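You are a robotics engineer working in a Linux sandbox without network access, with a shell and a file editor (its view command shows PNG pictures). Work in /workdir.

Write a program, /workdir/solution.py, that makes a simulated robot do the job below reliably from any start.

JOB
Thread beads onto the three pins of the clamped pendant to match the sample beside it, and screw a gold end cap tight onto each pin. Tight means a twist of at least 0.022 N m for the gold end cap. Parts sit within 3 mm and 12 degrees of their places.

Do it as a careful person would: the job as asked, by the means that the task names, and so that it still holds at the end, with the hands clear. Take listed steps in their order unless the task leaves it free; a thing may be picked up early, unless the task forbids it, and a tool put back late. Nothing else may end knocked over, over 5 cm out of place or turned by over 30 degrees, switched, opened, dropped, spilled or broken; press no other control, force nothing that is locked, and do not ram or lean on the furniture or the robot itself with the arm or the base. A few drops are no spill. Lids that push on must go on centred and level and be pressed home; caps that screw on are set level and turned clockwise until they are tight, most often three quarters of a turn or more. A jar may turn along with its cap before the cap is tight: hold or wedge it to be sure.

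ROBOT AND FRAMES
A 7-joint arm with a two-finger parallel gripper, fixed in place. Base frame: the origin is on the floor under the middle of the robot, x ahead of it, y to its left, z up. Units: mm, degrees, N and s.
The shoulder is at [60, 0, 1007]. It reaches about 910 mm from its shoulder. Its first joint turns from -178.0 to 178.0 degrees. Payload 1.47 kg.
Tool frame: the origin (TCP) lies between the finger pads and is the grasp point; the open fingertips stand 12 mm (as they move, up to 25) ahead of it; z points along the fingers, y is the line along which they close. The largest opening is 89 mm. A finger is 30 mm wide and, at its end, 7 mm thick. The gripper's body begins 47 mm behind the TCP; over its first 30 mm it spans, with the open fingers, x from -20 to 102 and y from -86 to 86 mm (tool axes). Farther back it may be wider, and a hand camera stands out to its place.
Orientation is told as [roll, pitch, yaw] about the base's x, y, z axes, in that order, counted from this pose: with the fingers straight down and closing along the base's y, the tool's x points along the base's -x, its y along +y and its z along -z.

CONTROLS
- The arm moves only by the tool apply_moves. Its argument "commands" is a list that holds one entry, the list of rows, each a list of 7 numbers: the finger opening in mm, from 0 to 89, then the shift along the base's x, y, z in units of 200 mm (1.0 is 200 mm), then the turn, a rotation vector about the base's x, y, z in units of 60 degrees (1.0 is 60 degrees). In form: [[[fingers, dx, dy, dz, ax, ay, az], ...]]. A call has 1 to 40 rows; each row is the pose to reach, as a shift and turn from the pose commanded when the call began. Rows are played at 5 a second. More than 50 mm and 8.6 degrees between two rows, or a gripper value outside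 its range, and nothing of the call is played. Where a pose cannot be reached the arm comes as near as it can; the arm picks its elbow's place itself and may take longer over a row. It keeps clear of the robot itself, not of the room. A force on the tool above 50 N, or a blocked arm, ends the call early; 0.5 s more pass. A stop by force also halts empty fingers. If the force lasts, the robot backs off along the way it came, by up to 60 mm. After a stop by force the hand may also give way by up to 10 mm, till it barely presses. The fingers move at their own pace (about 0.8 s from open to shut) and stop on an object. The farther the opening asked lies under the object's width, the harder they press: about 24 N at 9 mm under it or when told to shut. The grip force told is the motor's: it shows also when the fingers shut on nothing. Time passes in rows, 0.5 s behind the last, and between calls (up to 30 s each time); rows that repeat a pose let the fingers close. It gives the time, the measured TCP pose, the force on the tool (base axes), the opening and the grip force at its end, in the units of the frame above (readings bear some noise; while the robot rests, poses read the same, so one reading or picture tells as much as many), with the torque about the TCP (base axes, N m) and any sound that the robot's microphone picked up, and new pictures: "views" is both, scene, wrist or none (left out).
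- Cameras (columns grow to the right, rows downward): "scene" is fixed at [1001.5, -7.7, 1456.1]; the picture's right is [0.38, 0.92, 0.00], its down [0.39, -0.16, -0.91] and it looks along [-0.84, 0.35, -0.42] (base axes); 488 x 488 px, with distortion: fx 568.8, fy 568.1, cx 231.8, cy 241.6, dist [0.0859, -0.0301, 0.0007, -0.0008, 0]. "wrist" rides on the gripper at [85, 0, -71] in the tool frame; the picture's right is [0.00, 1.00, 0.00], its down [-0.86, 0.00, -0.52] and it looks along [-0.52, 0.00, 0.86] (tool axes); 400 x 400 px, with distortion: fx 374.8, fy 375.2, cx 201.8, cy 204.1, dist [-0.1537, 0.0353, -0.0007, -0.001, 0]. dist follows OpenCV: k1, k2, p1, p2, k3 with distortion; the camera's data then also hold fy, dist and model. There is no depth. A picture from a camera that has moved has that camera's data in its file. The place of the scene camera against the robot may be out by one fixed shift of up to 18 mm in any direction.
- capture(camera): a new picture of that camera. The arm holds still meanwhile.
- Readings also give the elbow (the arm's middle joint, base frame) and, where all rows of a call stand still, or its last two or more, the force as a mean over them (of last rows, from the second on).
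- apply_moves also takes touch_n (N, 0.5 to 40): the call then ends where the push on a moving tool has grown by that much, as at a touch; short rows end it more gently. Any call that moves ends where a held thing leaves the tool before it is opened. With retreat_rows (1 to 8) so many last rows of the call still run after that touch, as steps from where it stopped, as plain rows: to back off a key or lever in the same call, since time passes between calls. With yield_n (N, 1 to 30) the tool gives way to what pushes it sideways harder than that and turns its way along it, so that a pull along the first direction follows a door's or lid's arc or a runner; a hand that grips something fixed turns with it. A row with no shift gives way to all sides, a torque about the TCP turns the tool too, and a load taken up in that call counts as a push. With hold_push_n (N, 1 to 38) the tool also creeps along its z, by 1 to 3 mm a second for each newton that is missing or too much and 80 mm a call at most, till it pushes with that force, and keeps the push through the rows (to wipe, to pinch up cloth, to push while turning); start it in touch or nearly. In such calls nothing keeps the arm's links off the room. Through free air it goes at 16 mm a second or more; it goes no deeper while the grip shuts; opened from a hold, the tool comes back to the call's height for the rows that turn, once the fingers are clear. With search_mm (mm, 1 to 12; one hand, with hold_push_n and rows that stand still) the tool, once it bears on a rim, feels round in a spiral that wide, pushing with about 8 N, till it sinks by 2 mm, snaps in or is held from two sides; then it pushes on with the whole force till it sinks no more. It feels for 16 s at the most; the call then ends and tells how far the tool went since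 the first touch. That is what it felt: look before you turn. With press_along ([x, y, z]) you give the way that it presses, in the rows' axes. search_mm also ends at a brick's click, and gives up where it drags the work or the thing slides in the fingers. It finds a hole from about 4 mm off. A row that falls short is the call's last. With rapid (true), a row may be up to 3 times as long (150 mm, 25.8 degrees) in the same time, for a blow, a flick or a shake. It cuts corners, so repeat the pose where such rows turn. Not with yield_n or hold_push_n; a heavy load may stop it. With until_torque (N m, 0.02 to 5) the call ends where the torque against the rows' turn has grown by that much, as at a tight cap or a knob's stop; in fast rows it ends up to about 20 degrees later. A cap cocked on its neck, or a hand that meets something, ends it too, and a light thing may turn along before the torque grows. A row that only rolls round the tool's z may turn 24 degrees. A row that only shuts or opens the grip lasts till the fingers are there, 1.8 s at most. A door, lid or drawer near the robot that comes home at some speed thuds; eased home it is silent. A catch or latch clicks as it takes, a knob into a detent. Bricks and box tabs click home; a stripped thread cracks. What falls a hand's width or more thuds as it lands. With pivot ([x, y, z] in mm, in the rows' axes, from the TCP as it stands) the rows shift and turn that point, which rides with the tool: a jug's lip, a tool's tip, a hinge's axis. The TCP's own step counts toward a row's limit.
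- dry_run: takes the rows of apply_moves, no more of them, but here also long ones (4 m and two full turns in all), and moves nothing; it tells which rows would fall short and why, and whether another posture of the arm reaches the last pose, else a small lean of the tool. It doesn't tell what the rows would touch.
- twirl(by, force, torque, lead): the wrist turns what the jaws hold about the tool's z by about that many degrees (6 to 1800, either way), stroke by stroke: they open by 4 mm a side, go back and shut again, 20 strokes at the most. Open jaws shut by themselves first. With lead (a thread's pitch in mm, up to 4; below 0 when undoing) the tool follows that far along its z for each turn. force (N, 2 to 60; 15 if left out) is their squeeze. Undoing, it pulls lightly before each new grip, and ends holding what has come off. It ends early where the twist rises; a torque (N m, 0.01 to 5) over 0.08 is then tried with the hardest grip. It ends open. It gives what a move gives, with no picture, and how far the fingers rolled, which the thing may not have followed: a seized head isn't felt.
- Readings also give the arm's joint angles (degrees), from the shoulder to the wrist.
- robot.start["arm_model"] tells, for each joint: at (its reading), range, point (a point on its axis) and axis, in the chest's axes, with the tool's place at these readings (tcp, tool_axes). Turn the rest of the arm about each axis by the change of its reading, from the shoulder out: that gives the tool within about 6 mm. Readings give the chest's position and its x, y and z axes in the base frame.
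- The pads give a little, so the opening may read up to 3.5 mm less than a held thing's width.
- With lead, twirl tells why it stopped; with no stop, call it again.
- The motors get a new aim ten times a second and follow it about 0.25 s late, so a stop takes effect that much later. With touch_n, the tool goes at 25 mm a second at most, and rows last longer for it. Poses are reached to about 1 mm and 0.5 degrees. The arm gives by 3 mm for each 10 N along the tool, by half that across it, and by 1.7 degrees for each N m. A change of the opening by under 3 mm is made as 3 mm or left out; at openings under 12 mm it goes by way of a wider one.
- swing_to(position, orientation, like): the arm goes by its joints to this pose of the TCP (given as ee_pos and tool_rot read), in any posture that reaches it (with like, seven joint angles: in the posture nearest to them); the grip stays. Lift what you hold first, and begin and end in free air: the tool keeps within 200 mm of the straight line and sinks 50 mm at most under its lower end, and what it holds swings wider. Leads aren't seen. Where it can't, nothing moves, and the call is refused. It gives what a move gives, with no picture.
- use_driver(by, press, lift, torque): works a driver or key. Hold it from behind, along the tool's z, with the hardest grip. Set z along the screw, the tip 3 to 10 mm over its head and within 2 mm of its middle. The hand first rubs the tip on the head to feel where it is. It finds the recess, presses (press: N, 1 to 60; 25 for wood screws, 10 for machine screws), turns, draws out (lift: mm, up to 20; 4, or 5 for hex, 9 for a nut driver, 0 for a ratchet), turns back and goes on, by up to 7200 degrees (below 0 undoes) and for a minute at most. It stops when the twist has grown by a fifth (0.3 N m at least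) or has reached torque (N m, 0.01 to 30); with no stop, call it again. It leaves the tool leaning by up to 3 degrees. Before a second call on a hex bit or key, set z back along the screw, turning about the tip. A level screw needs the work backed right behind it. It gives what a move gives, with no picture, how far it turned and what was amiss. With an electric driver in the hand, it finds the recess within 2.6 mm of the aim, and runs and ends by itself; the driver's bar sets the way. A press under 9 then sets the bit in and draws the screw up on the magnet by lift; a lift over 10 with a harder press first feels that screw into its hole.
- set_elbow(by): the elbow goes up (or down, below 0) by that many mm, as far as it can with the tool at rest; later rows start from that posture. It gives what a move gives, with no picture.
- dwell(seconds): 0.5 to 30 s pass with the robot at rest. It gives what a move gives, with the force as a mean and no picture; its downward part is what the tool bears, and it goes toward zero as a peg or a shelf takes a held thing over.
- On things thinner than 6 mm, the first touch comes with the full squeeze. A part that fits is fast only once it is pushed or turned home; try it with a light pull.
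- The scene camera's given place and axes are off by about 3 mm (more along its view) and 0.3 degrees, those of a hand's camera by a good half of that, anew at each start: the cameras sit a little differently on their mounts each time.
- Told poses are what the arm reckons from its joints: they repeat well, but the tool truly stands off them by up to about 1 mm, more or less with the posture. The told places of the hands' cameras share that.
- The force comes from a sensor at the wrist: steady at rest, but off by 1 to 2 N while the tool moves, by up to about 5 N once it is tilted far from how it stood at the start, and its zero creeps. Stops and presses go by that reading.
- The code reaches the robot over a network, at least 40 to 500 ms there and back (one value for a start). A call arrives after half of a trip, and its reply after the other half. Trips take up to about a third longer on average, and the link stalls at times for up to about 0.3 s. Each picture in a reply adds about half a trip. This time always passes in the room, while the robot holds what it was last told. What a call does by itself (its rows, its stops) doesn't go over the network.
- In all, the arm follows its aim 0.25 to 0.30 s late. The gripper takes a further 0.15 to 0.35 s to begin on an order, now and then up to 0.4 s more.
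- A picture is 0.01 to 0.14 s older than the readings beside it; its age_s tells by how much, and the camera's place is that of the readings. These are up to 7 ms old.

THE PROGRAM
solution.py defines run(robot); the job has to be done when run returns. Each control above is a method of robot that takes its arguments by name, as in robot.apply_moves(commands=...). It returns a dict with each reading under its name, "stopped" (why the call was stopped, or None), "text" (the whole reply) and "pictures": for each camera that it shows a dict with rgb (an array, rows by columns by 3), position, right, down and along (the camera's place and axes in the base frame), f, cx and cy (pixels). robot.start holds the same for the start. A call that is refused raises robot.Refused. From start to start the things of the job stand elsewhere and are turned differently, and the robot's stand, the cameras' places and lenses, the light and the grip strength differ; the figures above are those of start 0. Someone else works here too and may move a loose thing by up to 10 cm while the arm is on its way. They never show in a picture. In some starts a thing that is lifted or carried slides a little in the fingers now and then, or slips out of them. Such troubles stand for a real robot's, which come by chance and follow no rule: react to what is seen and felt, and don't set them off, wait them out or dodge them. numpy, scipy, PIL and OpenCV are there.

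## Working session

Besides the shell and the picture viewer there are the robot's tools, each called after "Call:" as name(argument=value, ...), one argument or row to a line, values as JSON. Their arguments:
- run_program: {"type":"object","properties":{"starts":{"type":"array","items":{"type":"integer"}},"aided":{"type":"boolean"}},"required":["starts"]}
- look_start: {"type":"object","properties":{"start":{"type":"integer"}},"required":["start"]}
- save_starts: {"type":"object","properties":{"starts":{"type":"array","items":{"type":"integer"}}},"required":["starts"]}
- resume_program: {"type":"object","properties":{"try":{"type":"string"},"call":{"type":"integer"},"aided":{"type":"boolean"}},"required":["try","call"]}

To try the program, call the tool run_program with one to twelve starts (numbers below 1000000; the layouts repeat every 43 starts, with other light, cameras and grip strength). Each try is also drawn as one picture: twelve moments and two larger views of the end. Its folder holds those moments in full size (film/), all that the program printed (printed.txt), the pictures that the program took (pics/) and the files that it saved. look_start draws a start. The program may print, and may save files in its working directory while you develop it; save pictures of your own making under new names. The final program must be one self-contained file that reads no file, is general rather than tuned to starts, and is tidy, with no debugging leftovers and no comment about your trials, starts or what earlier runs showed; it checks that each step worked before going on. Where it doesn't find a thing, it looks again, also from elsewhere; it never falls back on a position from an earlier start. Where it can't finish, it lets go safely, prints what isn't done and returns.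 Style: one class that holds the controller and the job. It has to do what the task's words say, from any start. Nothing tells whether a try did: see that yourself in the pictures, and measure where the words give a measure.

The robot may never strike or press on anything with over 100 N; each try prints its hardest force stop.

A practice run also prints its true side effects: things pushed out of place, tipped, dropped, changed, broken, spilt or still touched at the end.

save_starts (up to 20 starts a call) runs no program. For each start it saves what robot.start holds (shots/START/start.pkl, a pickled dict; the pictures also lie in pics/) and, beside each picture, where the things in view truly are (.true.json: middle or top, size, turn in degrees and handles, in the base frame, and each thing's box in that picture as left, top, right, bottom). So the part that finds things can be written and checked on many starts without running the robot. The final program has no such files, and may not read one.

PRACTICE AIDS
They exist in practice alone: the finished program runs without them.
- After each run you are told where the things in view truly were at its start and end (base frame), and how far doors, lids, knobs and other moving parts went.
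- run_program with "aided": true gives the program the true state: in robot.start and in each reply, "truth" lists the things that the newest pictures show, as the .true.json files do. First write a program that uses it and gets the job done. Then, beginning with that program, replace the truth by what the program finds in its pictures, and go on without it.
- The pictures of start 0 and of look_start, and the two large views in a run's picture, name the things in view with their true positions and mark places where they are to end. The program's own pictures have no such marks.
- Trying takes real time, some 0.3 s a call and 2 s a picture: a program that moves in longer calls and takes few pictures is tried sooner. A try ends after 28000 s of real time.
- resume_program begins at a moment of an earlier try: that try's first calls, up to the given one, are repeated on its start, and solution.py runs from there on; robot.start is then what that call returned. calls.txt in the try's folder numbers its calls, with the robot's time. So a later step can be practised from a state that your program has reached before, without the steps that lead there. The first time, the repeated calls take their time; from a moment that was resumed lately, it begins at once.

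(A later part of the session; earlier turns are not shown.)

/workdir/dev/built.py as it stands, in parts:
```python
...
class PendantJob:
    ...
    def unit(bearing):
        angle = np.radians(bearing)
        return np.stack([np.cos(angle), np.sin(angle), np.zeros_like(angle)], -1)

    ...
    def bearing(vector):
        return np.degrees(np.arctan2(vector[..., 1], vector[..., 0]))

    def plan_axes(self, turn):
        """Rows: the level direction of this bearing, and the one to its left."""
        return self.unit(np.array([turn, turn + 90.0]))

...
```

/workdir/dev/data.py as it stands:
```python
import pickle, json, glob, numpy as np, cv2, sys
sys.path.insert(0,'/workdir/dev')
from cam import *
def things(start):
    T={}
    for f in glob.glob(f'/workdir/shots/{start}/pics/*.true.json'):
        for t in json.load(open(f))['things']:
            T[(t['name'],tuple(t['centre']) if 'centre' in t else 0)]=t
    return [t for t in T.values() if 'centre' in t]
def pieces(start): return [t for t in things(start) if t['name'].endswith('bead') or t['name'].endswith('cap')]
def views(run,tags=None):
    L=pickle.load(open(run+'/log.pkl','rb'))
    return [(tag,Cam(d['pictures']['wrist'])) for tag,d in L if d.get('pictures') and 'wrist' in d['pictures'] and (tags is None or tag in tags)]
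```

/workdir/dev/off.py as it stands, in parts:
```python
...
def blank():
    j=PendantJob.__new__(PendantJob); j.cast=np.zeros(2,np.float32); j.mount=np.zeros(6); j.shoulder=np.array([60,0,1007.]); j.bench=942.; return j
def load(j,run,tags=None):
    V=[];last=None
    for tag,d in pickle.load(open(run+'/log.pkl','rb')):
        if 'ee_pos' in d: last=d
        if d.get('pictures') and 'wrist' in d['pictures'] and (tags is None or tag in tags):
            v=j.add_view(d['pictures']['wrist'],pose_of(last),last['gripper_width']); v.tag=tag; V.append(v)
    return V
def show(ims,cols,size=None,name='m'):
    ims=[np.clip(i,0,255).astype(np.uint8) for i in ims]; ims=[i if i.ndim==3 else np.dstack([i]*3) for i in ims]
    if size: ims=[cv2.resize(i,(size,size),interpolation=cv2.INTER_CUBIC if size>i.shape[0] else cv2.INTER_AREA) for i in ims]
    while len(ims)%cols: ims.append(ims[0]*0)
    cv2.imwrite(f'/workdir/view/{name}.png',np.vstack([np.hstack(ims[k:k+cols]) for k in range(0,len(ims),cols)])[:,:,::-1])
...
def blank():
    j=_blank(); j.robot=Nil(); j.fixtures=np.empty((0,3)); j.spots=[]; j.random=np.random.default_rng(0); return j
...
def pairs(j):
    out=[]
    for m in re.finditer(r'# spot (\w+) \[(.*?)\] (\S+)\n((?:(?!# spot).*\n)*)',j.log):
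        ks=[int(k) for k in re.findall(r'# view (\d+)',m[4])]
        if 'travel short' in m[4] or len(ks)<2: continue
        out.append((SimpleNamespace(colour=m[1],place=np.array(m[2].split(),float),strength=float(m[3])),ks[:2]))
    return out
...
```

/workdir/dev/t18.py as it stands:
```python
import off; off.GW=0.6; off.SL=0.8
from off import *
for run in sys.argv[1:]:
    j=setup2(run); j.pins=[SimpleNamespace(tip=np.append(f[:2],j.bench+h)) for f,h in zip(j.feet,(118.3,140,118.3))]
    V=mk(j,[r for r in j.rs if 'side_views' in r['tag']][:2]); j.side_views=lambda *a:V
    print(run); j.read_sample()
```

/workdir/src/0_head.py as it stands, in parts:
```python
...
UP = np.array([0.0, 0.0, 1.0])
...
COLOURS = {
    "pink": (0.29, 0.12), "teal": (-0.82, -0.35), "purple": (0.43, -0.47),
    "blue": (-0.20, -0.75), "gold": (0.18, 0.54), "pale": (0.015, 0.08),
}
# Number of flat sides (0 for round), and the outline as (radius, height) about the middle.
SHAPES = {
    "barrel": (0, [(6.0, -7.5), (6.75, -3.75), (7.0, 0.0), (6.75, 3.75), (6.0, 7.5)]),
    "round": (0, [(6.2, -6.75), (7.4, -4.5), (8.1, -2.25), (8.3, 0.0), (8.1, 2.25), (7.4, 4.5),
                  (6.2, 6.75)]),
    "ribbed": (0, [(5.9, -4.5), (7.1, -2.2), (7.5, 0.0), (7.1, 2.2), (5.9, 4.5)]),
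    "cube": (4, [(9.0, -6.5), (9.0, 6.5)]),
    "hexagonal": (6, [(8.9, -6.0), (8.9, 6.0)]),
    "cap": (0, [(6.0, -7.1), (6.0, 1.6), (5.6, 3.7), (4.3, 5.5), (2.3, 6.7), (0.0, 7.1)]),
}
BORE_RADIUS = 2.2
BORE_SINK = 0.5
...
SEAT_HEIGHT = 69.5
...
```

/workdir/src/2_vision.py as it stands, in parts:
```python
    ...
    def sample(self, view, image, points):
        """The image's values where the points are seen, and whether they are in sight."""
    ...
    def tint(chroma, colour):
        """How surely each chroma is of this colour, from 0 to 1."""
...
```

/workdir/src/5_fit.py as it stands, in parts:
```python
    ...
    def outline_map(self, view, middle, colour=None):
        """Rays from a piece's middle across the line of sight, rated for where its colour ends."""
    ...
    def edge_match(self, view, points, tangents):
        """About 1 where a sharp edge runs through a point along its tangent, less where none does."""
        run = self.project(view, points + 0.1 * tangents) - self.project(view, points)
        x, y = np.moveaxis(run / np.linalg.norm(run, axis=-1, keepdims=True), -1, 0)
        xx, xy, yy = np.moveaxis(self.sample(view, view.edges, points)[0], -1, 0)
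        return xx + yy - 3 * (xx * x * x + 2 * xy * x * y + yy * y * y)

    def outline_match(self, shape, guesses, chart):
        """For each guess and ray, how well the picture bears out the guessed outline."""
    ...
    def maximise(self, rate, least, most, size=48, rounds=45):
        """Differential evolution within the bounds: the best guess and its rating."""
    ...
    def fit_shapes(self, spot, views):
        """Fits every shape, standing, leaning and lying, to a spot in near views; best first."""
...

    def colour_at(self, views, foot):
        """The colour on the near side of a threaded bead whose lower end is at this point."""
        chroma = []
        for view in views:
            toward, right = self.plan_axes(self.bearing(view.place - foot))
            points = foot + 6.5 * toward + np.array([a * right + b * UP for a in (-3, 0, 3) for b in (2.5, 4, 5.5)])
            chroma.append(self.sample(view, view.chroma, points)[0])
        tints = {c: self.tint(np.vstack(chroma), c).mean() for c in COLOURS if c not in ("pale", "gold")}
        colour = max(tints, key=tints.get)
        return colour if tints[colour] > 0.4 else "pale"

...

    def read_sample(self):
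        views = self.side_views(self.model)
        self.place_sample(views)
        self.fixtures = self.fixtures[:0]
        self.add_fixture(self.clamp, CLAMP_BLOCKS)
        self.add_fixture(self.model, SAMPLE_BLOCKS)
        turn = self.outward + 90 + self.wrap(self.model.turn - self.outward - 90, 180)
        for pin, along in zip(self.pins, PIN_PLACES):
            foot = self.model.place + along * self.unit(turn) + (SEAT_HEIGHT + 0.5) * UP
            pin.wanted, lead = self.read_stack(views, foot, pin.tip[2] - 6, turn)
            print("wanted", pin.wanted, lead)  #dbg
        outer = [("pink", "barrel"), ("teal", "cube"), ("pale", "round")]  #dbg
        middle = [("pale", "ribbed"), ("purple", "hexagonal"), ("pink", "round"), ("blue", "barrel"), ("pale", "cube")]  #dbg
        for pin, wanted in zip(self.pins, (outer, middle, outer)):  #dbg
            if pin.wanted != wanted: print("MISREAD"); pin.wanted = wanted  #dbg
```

```bash
cd /workdir; python - <<'E'
s=open('src/0_head.py').read()
a=s.index('SHAPES = {'); b=s.index('BORE_RADIUS')
s=s[:a]+'''SHAPES = {
    "barrel": (0, [(5.9, -7.5), (6.6, -3.75), (6.8, 0.0), (6.6, 3.75), (5.9, 7.5)]),
    "round": (0, [(6.2, -6.75), (7.4, -4.5), (8.1, -2.25), (8.3, 0.0), (8.1, 2.25), (7.4, 4.5),
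                  (6.2, 6.75)]),
    "ribbed": (0, [(5.6, -4.5), (7.0, -2.2), (7.5, 0.0), (7.0, 2.2), (5.6, 4.5)]),
    "cube": (4, [(8.2, -6.5), (9.0, -5.8), (9.0, 5.8), (8.2, 6.5)]),
    "hexagonal": (6, [(7.8, -6.0), (8.7, -5.2), (8.7, 5.2), (7.8, 6.0)]),
    "cap": (0, [(6.0, -7.1), (6.0, 1.6), (5.6, 3.7), (4.3, 5.5), (2.3, 6.7), (0.0, 7.1)]),
}
'''+s[b:]
open('src/0_head.py','w').write(s)
s=open('src/5_fit.py').read()
a=s.index('    def colour_at'); b=s.index('    def read_sample')
s=s[:a]+'''    def near_side(self, view, foot):
        """Points on the side of a threaded bead that faces the camera, given its lower end."""
        toward, right = self.plan_axes(self.bearing(view.place - foot))
        across, up = np.meshgrid(np.linspace(-4, 4, 17), [2.5, 4.0, 5.5])
        return foot + 6.5 * toward + across[..., None] * right + up[..., None] * UP

    def threaded_match(self, shape, guesses, charts):
        """How well the lower outline and the upright edges of a threaded bead show."""
        sides, (radius, half) = SHAPES[shape][0], SHAPES[shape][1][-1]
        total = 0
        for chart in charts:
            shown = chart.rays[:, 2] / chart.rays[:, 2].max() < np.sin(np.arctan((2 * half - 6) / 7))
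            total += self.outline_match(shape, guesses, chart)[:, shown].mean(1)
            if sides:
                corners = self.unit(guesses[:, 3:4] + guesses[:, 5:6] + (np.arange(sides) + 0.5) * 360 / sides)
                points = (guesses[:, None, None, :3] + (radius + 0.9) * corners[:, :, None]
                          + np.outer([-3, -1, 1, 3], UP))
                facing = corners @ -chart.sight > 0.55
                total += 0.25 * ((self.edge_match(chart.view, points, UP).mean(2) - 0.12) * facing).sum(1)
        return total / len(charts)

    def read_bead(self, views, foot, turn):
        """The bead whose lower end is at this point, with its lead over the next likeliest shape."""
        patches = [(view, self.near_side(view, foot)) for view in views]
        chroma = np.array([self.sample(view, view.chroma, points)[0] for view, points in patches])
        light = np.array([self.sample(view, view.light, points)[0] for view, points in patches])
        tints = {c: self.tint(chroma, c).mean() for c in COLOURS if c not in ("pale", "gold")}
        colour = max(tints, key=tints.get) if max(tints.values()) > 0.3 else "pale"
        stripes = np.median(np.abs(np.diff(light, axis=2)))
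        print("  tints", round(max(tints.values()), 2), round(stripes, 3), end=" ")  #dbg
        if colour == "pale" and stripes > 0.06:
            return SimpleNamespace(colour=colour, shape="ribbed", spin=0, lead=1, middle=foot + 4.5 * UP)
        charts = [self.outline_map(view, foot + 3 * UP) for view in views]
        fits = []
        for shape in ("barrel", "round", "cube", "hexagonal"):
            sides, half = SHAPES[shape][0], SHAPES[shape][1][-1][1]
            for spin in (0, 180 / sides) if sides else (0,):
                middle = np.array([*(foot + half * UP), turn, 0, 90 + spin])
                slack = np.array([1.1, 1.1, 1.4, 0, 0, 5])
                guess, mark = self.maximise(lambda g: self.threaded_match(shape, g, charts),
                                            middle - slack, middle + slack, 32, 25)
                fits.append(SimpleNamespace(colour=colour, shape=shape, spin=spin, mark=mark, middle=guess[:3]))
        best, *others = sorted(fits, key=lambda fit: -fit.mark)
        best.lead = best.mark - max(fit.mark for fit in others if fit.shape != best.shape)
        print(colour, best.shape, best.spin, round(best.mark, 2), round(best.lead, 2), best.middle - foot - SHAPES[best.shape][1][-1][1] * UP)  #dbg
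        return best

    def read_stack(self, views, foot, top, turn):
        """The beads on one pin, from the bottom up."""
        beads = []
        while foot[2] < top - 5:
            beads.append(self.read_bead(views, foot, turn))
            half = SHAPES[beads[-1].shape][1][-1][1]
            foot = np.append(foot[:2], (foot[2] + half + beads[-1].middle[2]) / 2 + half + 0.5)
        return beads

'''+s[b:]
s=s.replace('''(SEAT_HEIGHT + 0.5) * UP
            pin.wanted, lead = self.read_stack(views, foot, pin.tip[2] - 6, turn)
            print("wanted", pin.wanted, lead)  #dbg''','''(SEAT_HEIGHT + 1.5) * UP
            pin.wanted = self.read_stack(views, foot, pin.tip[2] - 6, turn)''')
s=s.replace('''            if pin.wanted != wanted: print("MISREAD"); pin.wanted = wanted  #dbg''','''            if [(b.colour, b.shape) for b in pin.wanted] != wanted: print("MISREAD"); pin.wanted = [SimpleNamespace(colour=c, shape=s, spin=30 * (s == "hexagonal")) for c, s in wanted]  #dbg''')
open('src/5_fit.py','w').write(s)
E
cd dev; sed -i 's/^import off; .*/import off; off.EW=0.5; off.RW=0.7/' t18.py; python t18.py 017_start{0,2,5,40}
cat > t14.py <<'E'
import off
from off import *
import pickle
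D=pickle.load(open('/tmp/pairs.pkl','rb')); j=blank()
for off.EW,off.RW in ((0,1),(0.5,0.7),(1.0,0.4)):
    R={}
    for s,spot,V,sh,tr,j.bench in D:
        F=j.fit_shapes(spot,V)
        if sh is None: R.setdefault('none',[]).append((F[0].mark,0,0)); continue
        st='lying' if tr and tr['tilt']==90 else 'standing'
        a=[f for f in F if f.shape==sh and f.stance==st][0]; b=[f for f in F if f.shape!=sh]; c=[f for f in F if f.shape==sh and f.stance!=st]
        R.setdefault(spot.colour+sh+st[:2],[]).append((a.mark,a.mark-(b[0].mark if b else 0),a.mark-c[0].mark))
        if sh=='ribbed': print('  ',round(a.ground-j.bench,1),tr['centre'][2],b[0].shape,end='')
    print('\n',off.EW,off.RW)
    for k,v in sorted(R.items()): print(f'   {k:18}',len(v),np.min(v,0),np.mean(v,0) if k!='none' else np.max(v,0))
E
python t14.py
```

```text
017_start0
placed [424.15  42.85 939.4 ] 129.06590133835837 [34.17 33.88]
  tints 1.0 0.023 pink barrel 0 0.33 0.08 [-0.69  0.92  0.45]
  tints 0.77 0.011 teal cube 0 0.66 0.32 [-0.59  0.31 -0.4 ]
  tints 0.01 0.01 pale round 0 0.52 0.07 [-0.72 -0.38 -1.38]
  tints 0.0 0.089   tints 0.77 0.008 purple hexagonal 30.0 0.34 0.08 [-0.29 -1.1  -0.76]
  tints 1.0 0.014 pink round 0 0.62 0.23 [-0.25  0.23 -0.21]
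  tints 0.9 0.029 blue barrel 0 0.35 0.08 [ 0.51  0.25 -0.45]
  tints 0.0 0.006 pale cube 0 0.89 0.53 [ 0.21  0.69 -1.04]
  tints 0.97 0.02 pink barrel 0 0.29 0.01 [0.56 0.36 1.4 ]
  tints 0.85 0.006 teal cube 0 0.54 0.23 [ 0.18  0.5  -0.26]
  tints 0.01 0.012 pale round 0 0.6 0.15 [ 0.18  0.35 -0.68]
017_start2
placed [399.72  90.   939.9 ] 138.93014730535842 [34.09 33.48]
  tints 1.0 0.022 pink barrel 0 0.31 0.05 [ 1.1   1.1  -0.63]
  tints 0.54 0.005 teal cube 0 0.45 0.17 [ 0.81  1.1  -1.4 ]
  tints 0.0 0.014 pale round 0 0.5 0.04 [ 0.53  1.1  -0.53]
  tints 0.01 0.092   tints 0.99 0.011 purple hexagonal 30.0 0.31 0.01 [ 1.1   0.76 -0.51]
  tints 1.0 0.012 pink round 0 0.52 0.17 [ 0.82  1.1  -0.46]
  tints 0.72 0.034 blue barrel 0 0.42 0.1 [ 1.1   0.54 -1.19]
  tints 0.01 0.006 pale cube 0 0.58 0.29 [ 0.95  1.06 -1.13]
  tints 0.99 0.024 pink barrel 0 0.32 0.12 [0.23 0.05 0.41]
  tints 0.85 0.008 teal cube 0 0.66 0.36 [0.68 0.45 0.1 ]
  tints 0.02 0.013 pale round 0 0.54 0.11 [ 0.84  0.52 -0.73]
017_start5
placed [428.79 139.03 939.8 ] 118.73236172747987 [33.97 34.23]
  tints 1.0 0.016 pink cube 0 0.28 0.04 [-1.07  0.04  0.4 ]
  tints 0.99 0.014 teal cube 0 0.79 0.46 [0.94 1.08 1.4 ]
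  tints 0.0 0.014 pale round 0 0.54 0.08 [1.1 1.1 0.1]
  tints 0.0 0.112   tints 0.78 0.008 purple hexagonal 30.0 0.39 0.06 [ 0.25 -0.18 -0.29]
  tints 1.0 0.024 pink round 0 0.52 0.12 [0.74 1.1  0.06]
  tints 0.97 0.041 blue barrel 0 0.47 0.13 [-0.96  0.23 -1.4 ]
  tints 0.0 0.004 pale cube 0 0.79 0.35 [ 0.83  1.07 -0.99]
  tints 0.92 0.029 pink barrel 0 0.34 0.06 [-1.09  0.05  0.47]
  tints 0.73 0.009 teal cube 0 0.67 0.39 [-1.1  -0.1  -0.67]
  tints 0.01 0.02 pale round 0 0.53 0.15 [-0.28  0.06 -0.07]
MISREAD
017_start40
placed [ 388.85 -246.16  939.5 ] 72.53078202567319 [34.29 34.52]
  tints 0.97 0.031 pink barrel 0 0.23 0.07 [0.67 0.17 1.4 ]
  tints 1.0 0.007 teal cube 0 0.58 0.23 [-0.02  0.47 -0.74]
  tints 0.01 0.011 pale round 0 0.55 0.12 [ 0.89  0.37 -0.51]
  tints 0.0 0.078   tints 0.84 0.007 purple hexagonal 30.0 0.38 0.07 [-0.46 -0.52 -0.36]
  tints 1.0 0.009 pink round 0 0.45 0.06 [-0.39  0.21 -0.45]
  tints 1.0 0.023 blue barrel 0 0.41 0.05 [ 0.16  0.93 -0.69]
  tints 0.0 0.003 pale cube 0 0.71 0.29 [ 0.02  0.19 -1.24]
  tints 0.99 0.021 pink barrel 0 0.5 0.12 [-0.38  0.42 -0.02]
  tints 0.88 0.006 teal cube 0 0.61 0.3 [-0.69  0.49 -0.48]
  tints 0.0 0.011 pale round 0 0.46 0.13 [-0.55  0.28 -0.56]
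   -0.4 944.0 barrel   0.8 944.0 barrel   4.5 949.0 barrel
 0 1
   bluebarrelst       3 [0.87 0.28 0.17] [0.97 0.35 0.36]
   goldcaply          1 [0.63 0.63 0.08] [0.63 0.63 0.08]
   goldcapst          8 [0.71 0.71 0.16] [0.77 0.77 0.21]
   none               5 [0.12 0.   0.  ] [0.25 0.   0.  ]
   palecubely         1 [0.53 0.14 0.15] [0.53 0.14 0.15]
   palecubest         2 [0.95 0.32 0.35] [0.96 0.35 0.36]
   paleribbedst       3 [ 0.69  0.15 -0.02] [0.72 0.2  0.01]
   paleroundst        5 [0.7  0.09 0.12] [0.87 0.21 0.29]
   pinkbarrelst       5 [0.89 0.23 0.26] [0.98 0.27 0.36]
   pinkcubest         2 [0.94 0.28 0.29] [0.94 0.3  0.31]
   pinkroundly        1 [0.54 0.   0.07] [0.54 0.   0.07]
   pinkroundst        1 [1.08 0.29 0.45] [1.08 0.29 0.45]
   purplehexagonalst  2 [0.84 0.09 0.26] [0.88 0.12 0.27]
   purpleroundst      3 [0.82 0.1  0.28] [0.89 0.13 0.31]
   tealbarrelst       3 [0.9  0.32 0.38] [1.01 0.37 0.55]
   tealcubely         1 [0.77 0.29 0.18] [0.77 0.29 0.18]
   tealcubest         5 [0.91 0.24 0.29] [1.02 0.3  0.36]
   -0.5 944.0 barrel   0.9 944.0 barrel   4.2 949.0 barrel
 0.5 0.7
   bluebarrelst       3 [0.94 0.28 0.16] [1.02 0.37 0.37]
   goldcaply          1 [0.61 0.61 0.11] [0.61 0.61 0.11]
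   goldcapst          8 [0.63 0.63 0.2 ] [0.71 0.71 0.21]
   none               5 [0.05 0.   0.  ] [0.18 0.   0.  ]
   palecubely         1 [0.54 0.1  0.15] [0.54 0.1  0.15]
   palecubest         2 [1.02 0.42 0.37] [1.02 0.44 0.37]
   paleribbedst       3 [0.69 0.16 0.02] [0.72 0.21 0.03]
   paleroundst        5 [0.69 0.11 0.14] [0.9  0.25 0.31]
   pinkbarrelst       5 [0.87 0.25 0.24] [0.94 0.3  0.35]
   pinkcubest         2 [0.98 0.36 0.31] [0.98 0.38 0.34]
   pinkroundly        1 [ 0.51 -0.    0.07] [ 0.51 -0.    0.07]
   pinkroundst        1 [1.12 0.36 0.5 ] [1.12 0.36 0.5 ]
   purplehexagonalst  2 [0.86 0.13 0.23] [0.92 0.17 0.3 ]
   purpleroundst      3 [0.83 0.12 0.28] [0.89 0.15 0.32]
   tealbarrelst       3 [0.9  0.35 0.39] [1.03 0.41 0.57]
   tealcubely         1 [0.85 0.34 0.18] [0.85 0.34 0.18]
   tealcubest         5 [0.94 0.32 0.26] [1.05 0.38 0.36]
   0.0 944.0 barrel   1.0 944.0 barrel   4.3 949.0 barrel
 1.0 0.4
   bluebarrelst       3 [1.01 0.27 0.15] [1.07 0.39 0.37]
   goldcaply          1 [0.59 0.59 0.15] [0.59 0.59 0.15]
   goldcapst          8 [0.55 0.55 0.16] [0.66 0.66 0.2 ]
   none               5 [0.03 0.   0.  ] [0.24 0.   0.  ]
   palecubely         1 [0.56 0.08 0.15] [0.56 0.08 0.15]
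   palecubest         2 [1.09 0.5  0.37] [1.09 0.5  0.38]
   paleribbedst       3 [0.65 0.13 0.04] [0.72 0.22 0.05]
   paleroundst        5 [0.7  0.06 0.16] [0.92 0.25 0.34]
   pinkbarrelst       5 [0.84 0.27 0.22] [0.91 0.31 0.34]
   pinkcubest         2 [1.   0.44 0.32] [1.01 0.46 0.37]
   pinkroundly        1 [ 0.47 -0.    0.08] [ 0.47 -0.    0.08]
   pinkroundst        1 [1.16 0.42 0.55] [1.16 0.42 0.55]
   purplehexagonalst  2 [0.87 0.18 0.2 ] [0.95 0.22 0.33]
   purpleroundst      3 [0.84 0.13 0.27] [0.89 0.16 0.3 ]
   tealbarrelst       3 [0.91 0.36 0.41] [1.06 0.44 0.6 ]
   tealcubely         1 [0.93 0.4  0.18] [0.93 0.4  0.18]
   tealcubest         5 [0.96 0.41 0.21] [1.08 0.46 0.37]
```

```bash
cd /workdir; ls; ls src dev; wc -l src/*; cat src/0_head.py src/1_geom.py src/2_vision.py
```

```text
__pycache__
dev
pics
runs
shots
solution.py
src
start0
view
dev:
build.sh
built.py
cam.py
data.py
e1.py
e2.py
e3.py
e4.py
e5.py
e6.py
e7.py
e8.py
e9.py
hook.py
lib0.py
mkpairs.py
mont.py
mont0.py
off.py
r1.py
r2.py
t1.py
t10.py
t11.py
t12.py
t13.py
t14.py
t15.py
t16.py
t17.py
t18.py
t19.py
t2.py
t20.py
t21.py
t22.py
t3.py
t4.py
t5.py
t6.py
t7.py
t8.py
t9.py
tab.py
tab2.py
z.py

src:
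0_head.py
1_geom.py
2_vision.py
3_motion.py
4_setup.py
5_fit.py
6_pick.py
7_job.py
run.txt
   87 src/0_head.py
   25 src/1_geom.py
  160 src/2_vision.py
  200 src/3_motion.py
  208 src/4_setup.py
  292 src/5_fit.py
  151 src/6_pick.py
  171 src/7_job.py
    4 src/run.txt
 1298 total
"""Threads beads onto the clamped pendant to match the sample, and screws on the end caps.

Lengths are in mm and angles in degrees. A pose of the hand is [x, y, z, heading, lean]: the
heading is the bearing of the tool's x (the camera's side), and the lean tips the fingers
toward that bearing, so the fingers always close along a level line.
"""
from itertools import product
from types import SimpleNamespace

import cv2
import numpy as np
from scipy import ndimage
from scipy.optimize import least_squares
from scipy.spatial.transform import Rotation

UP = np.array([0.0, 0.0, 1.0])

# The hand, in tool axes.
FINGERTIP = 24.4
FINGER_HALF_WIDTH = 15.0
WIDE_OPEN = 88.0
CAMERA_PLACE = np.array([85.0, 0.0, -71.0])
CAMERA_TILT = 31.0

# Log-chroma (red against green, yellow against blue) as seen beside the neutral bench.
COLOURS = {
    "pink": (0.29, 0.12), "teal": (-0.82, -0.35), "purple": (0.43, -0.47),
    "blue": (-0.20, -0.75), "gold": (0.18, 0.54), "pale": (0.015, 0.08),
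}

# Number of flat sides (0 for round), and the outline as (radius, height) about the middle.
SHAPES = {
    "barrel": (0, [(5.9, -7.5), (6.6, -3.75), (6.8, 0.0), (6.6, 3.75), (5.9, 7.5)]),
    "round": (0, [(6.2, -6.75), (7.4, -4.5), (8.1, -2.25), (8.3, 0.0), (8.1, 2.25), (7.4, 4.5),
                  (6.2, 6.75)]),
    "ribbed": (0, [(5.6, -4.5), (7.0, -2.2), (7.5, 0.0), (7.0, 2.2), (5.6, 4.5)]),
    "cube": (4, [(8.2, -6.5), (9.0, -5.8), (9.0, 5.8), (8.2, 6.5)]),
    "hexagonal": (6, [(7.8, -6.0), (8.7, -5.2), (8.7, 5.2), (7.8, 6.0)]),
    "cap": (0, [(6.0, -7.1), (6.0, 1.6), (5.6, 3.7), (4.3, 5.5), (2.3, 6.7), (0.0, 7.1)]),
}
BORE_RADIUS = 2.2
BORE_SINK = 0.5
BOARD = 5.0

# An outline is traced on rays from the piece's middle, and predicted from its tangents.
RAY_ANGLES = np.arange(0.0, 360.0, 9.0)
RAY_STEPS = np.arange(0.0, 17.0, 0.2)
NORMAL_ANGLES = np.arange(0.0, 360.0, 3.0)
NEAR_NORMALS = (3 * np.arange(40)[:, None] + np.arange(-20, 21)) % 120
NEAR_COSINES = np.cos(np.radians(3.0 * np.arange(-20, 21))).astype(np.float32)

# The pendant: where its pins stand along it, and heights above the bench.
PIN_PLACES = (-34.0, 0.0, 34.0)
SEAT_HEIGHT = 69.5
MIDDLE_PIN_HEIGHT = 140.0
TALLEST = 150.0

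# What stands tall, as blocks of (half length, half width, foot, top).
CLAMP_BLOCKS = [(22, 22, 12, 45), (30, 16, 30, 62), (9, 30, 35, 60), (43, 9, 55, 128),
                (9, 9, 128, TALLEST)]
SAMPLE_BLOCKS = [(48, 33, 8, 47), (45, 11, 47, 130), (11, 11, 130, TALLEST)]

# Screwing a cap on: half a stroke's angle, the fingers' openings, and the twist taken as tight (N m).
STROKE = 135.0
CAP_OPEN = 18.0
CAP_SQUEEZE = 4.5
CAP_TORQUE = 0.045


class PendantJob:
    """The arm's controller, the hand camera's vision and the steps of the job."""

    def __init__(self, robot):
        self.robot = robot
        self.shoulder = np.add(robot.start["chest position"], robot.start["arm_model"]["point"][1])
        self.bench = self.shoulder[2] - 70
        self.cast = np.zeros(2, np.float32)
        self.mount = np.zeros(6)
        self.opening = WIDE_OPEN
        self.fixtures = np.empty((0, 3))
        self.spots = []
        self.pins = []
        self.grip = None
        self.random = np.random.default_rng(0)
        self.aim = None
        self.note(robot.start)

    # ------------------------------------------------------------------ geometry

    @staticmethod
    def wrap(angle, period=360.0):
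        return (angle + period / 2) % period - period / 2

    @staticmethod
    def unit(bearing):
        angle = np.radians(bearing)
        return np.stack([np.cos(angle), np.sin(angle), np.zeros_like(angle)], -1)

    @staticmethod
    def bearing(vector):
        return np.degrees(np.arctan2(vector[..., 1], vector[..., 0]))

    def plan_axes(self, turn):
        """Rows: the level direction of this bearing, and the one to its left."""
        return self.unit(np.array([turn, turn + 90.0]))

    def axes(self, pose):
        """The tool's x, y and z as the columns of a matrix, for one pose or many."""
        ahead, lean = self.unit(pose[..., 3]), np.radians(pose[..., 4])[..., None]
        return np.stack([ahead * np.cos(lean) + UP * np.sin(lean), self.unit(pose[..., 3] - 90),
                         ahead * np.sin(lean) - UP * np.cos(lean)], -1)

    # ------------------------------------------------------------------ pictures

    def add_view(self, picture, pose, opening):
        """Keeps a wrist picture together with its geometry, brightness and chroma."""
        rgb = picture["rgb"].astype(np.float32)
        log = np.log(cv2.GaussianBlur(rgb, (0, 0), 0.7) + 4)
        light = log.mean(2)
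        red, green, blue = np.moveaxis(log, 2, 0)
        x, y = (ndimage.gaussian_filter(np.log(rgb + 12), (0.8, 0.8, 0), order=order)
                for order in ((0, 1, 0), (1, 0, 0)))
        edges = np.dstack([(x * x).sum(2), (x * y).sum(2), (y * y).sum(2)])
        edges /= ndimage.maximum_filter(edges[..., 0] + edges[..., 2], 5)[..., None] + 0.02 ** 2
        view = SimpleNamespace(
            edges=edges, rgb=rgb, light=light - np.percentile(light, 85), pose=np.array(pose),
            chroma=np.dstack([red - green, (red + green) / 2 - blue]) - self.cast,
            told_place=np.array(picture["position"], float),
            told_axes=np.array([picture[k] for k in ("right", "down", "along")], float),
            focal=np.array([picture["f"], picture.get("fy", picture["f"])]),
            centre=np.array([picture["cx"], picture["cy"]]),
            dist=np.array(picture.get("dist", np.zeros(5)), float))
        self.mount_camera(view, self.mount)
        self.robot.keep(picture, pose, opening)  #dbg
        view.clear = np.ones(light.shape, np.float32)
        for side in (-1, 1):
            finger = np.array(list(product((-17, 17), (opening / 2 - 0.5, opening / 2 + 14),
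                                           (-12, FINGERTIP + 2)))) * [1, side, 1]
            pixels = self.project(view, pose[:3] + finger @ self.axes(pose).T)
            cv2.fillConvexPoly(view.clear, cv2.convexHull(pixels.astype(np.int32)), 0)
        return view

    def mount_camera(self, view, mount):
        """Corrects a view's place and axes by the camera's shift and turn on its mount."""
        tool = self.axes(view.pose)
        view.place = view.told_place + tool @ mount[:3]
        view.axes = Rotation.from_rotvec(tool @ mount[3:], degrees=True).apply(view.told_axes)

    @staticmethod
    def project(view, points):
        local = (points - view.place) @ view.axes.T
        depth = np.maximum(local[..., 2], 1.0)
        x, y = np.clip(local[..., 0] / depth, -1, 1), np.clip(local[..., 1] / depth, -1, 1)
        k1, k2, p1, p2, k3 = view.dist
        r2 = x * x + y * y
        gain = 1 + r2 * (k1 + r2 * (k2 + r2 * k3))
        bent = np.stack([x * gain + 2 * p1 * x * y + p2 * (r2 + 2 * x * x),
                         y * gain + 2 * p2 * x * y + p1 * (r2 + 2 * y * y)], -1)
        return bent * view.focal + view.centre

    def sample(self, view, image, points):
        """The image's values where the points are seen, and whether they are in sight."""
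        pixels = self.project(view, points).astype(np.float32)
        table = pixels.reshape(-1, pixels.shape[-2], 2)
        values = cv2.remap(np.asarray(image, np.float32), table, None, cv2.INTER_LINEAR,
                           borderMode=cv2.BORDER_REPLICATE)
        seen = cv2.remap(view.clear, table, None, cv2.INTER_LINEAR) > 0.99
        return values.reshape(points.shape[:-1] + image.shape[2:]), seen.reshape(points.shape[:-1])

    @staticmethod
    def level_grid(middle, reach, step, height):
        ticks = np.arange(-reach, reach + step / 2, step)
        x, y = np.meshgrid(middle[0] + ticks, middle[1] + ticks, indexing="ij")
        return np.dstack([x, y, np.full_like(x, height)])

    @staticmethod
    def tint(chroma, colour):
        """How surely each chroma is of this colour, from 0 to 1."""
        typical = np.array(COLOURS[colour], np.float32)
        size = np.linalg.norm(typical)
        amount = chroma @ typical / size ** 2
        astray = np.abs(chroma @ (typical[::-1] * [1, -1])) / size ** 2
        return (np.clip((amount - 0.25) / 0.35, 0, 1) * np.clip((3.0 - amount) / 0.5, 0, 1)
                * np.clip((0.4 * amount + 0.04 / size - astray) / 0.15, 0, 1))

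    def feature(self, view, name):
        """How surely each pixel is dark, plain (bench or board) or of a colour, from 0 to 1."""
        if name in COLOURS:
            return self.tint(view.chroma, name)
        dark = np.clip((-0.85 - view.light) / 0.3, 0, 1)
        if name == "dark":
            return dark
        return (1 - dark) * np.clip((0.09 - np.linalg.norm(view.chroma, axis=2)) / 0.04, 0, 1)

    def balance_colours(self, views):
        """Takes the colour of the bright parts of these views as neutral from now on."""
        shift = np.median(np.concatenate([v.chroma[v.light > -0.3] for v in views]), axis=0)
        self.cast = self.cast + shift
        for view in views:
            view.chroma = view.chroma - shift

    def measure_bench(self, views, middle):
        """The height at which the edges in several views lie best upon one another."""
        edges = [np.minimum(ndimage.gaussian_gradient_magnitude(v.light, 1.2), 0.04) for v in views]
        heights = self.shoulder[2] + np.arange(-160.0, 30.0, 1.0)
        agreement = []
        for height in heights:
            grid = self.level_grid(middle, 240, 3, height)
            maps = [self.sample(v, e, grid) for v, e in zip(views, edges)]
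            agreement.append(sum(
                np.corrcoef(a[seen_a & seen_b], b[seen_a & seen_b])[0, 1]
                for (a, seen_a), (b, seen_b) in zip(maps, maps[1:])))
        return heights[np.nanargmax(agreement)]

    def locate(self, views, pattern, middle, reach=480, step=3):
        """Finds a thing given as groups of (feature, height, plan points), all of which must show.

        Returns its place on the bench, its turn, and how well it matched (0 to 1).
        """
        layers = []
        for name, height, _ in pattern:
            grid = self.level_grid(middle, reach, step, self.bench + height)
            maps = [self.sample(v, cv2.GaussianBlur(self.feature(v, name), (0, 0), 1.5), grid)
                    for v in views]
            layers.append((sum(m * seen for m, seen in maps)
                           / (sum(seen for _, seen in maps) + 0.3)).astype(np.float32))
        best = SimpleNamespace(match=-1.0)
        for turn in np.arange(0.0, 180.0, 4.0):
            match = 1.0
            for layer, (_, _, points) in zip(layers, pattern):
                shifts = np.array(points) @ self.plan_axes(turn)[:, :2] / step
                match = match * np.mean([cv2.warpAffine(
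                    layer, np.array([[1, 0, -j], [0, 1, -i]]), layer.shape) for i, j in shifts], 0)
            cell = np.unravel_index(match.argmax(), match.shape)
            if match[cell] ** (1 / len(pattern)) > best.match:
                best = SimpleNamespace(match=match[cell] ** (1 / len(pattern)), turn=turn,
                                       place=np.append(grid[cell][:2], self.bench))
        return best

    def spot_pieces(self, view):
        """Bead-sized patches of colour that lie on the open bench in this view."""
        height = self.bench + 9
        distance = (height - view.place[2]) / view.axes[2, 2]
        grid = self.level_grid(view.place + distance * view.axes[2], round(0.7 * distance), 1,
                               height)
        chroma, seen = self.sample(view, view.chroma, grid)
        plain, _ = self.sample(view, self.feature(view, "plain"), grid)
        coded = np.clip(128 + 1000 * chroma * (plain > 0.3)[..., None], 0, 255).astype(np.uint8)
        chroma = chroma - (np.dstack([cv2.medianBlur(coded[..., k].copy(), 41)
                                      for k in (0, 1)]) - 128.0) / 1000
        span = np.hypot(*np.mgrid[-17:18, -17:18])

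        def mean_over(zone, image):
            return cv2.filter2D((image * seen).astype(np.float32), -1, zone / zone.sum(),
                                borderType=cv2.BORDER_CONSTANT)

        core, ring = span <= 6, (span >= 13) & (span <= 17)
        around = np.maximum(mean_over(ring, seen), 0.6)
        free = np.clip(mean_over(ring, plain) / around / 0.7, 0, 1) * (mean_over(core, seen) > 0.99)
        spots = []
        for colour in COLOURS:
            tint = self.tint(chroma, colour)
            score = (mean_over(core, tint) - 1.5 * mean_over(ring, tint) / around) * free
            score = cv2.GaussianBlur(score, (0, 0), 2.5)
            peaks = (score > 0.45) & (score == ndimage.maximum_filter(score, 15))
            spots += [SimpleNamespace(place=place, colour=colour, strength=strength, shape=None,
                                      tried=[])
                      for place, strength in zip(grid[peaks], score[peaks])]
        spots.sort(key=lambda spot: -spot.strength)
        return [spot for k, spot in enumerate(spots)
                if all(np.linalg.norm(spot.place - other.place) > 11 for other in spots[:k])]
```

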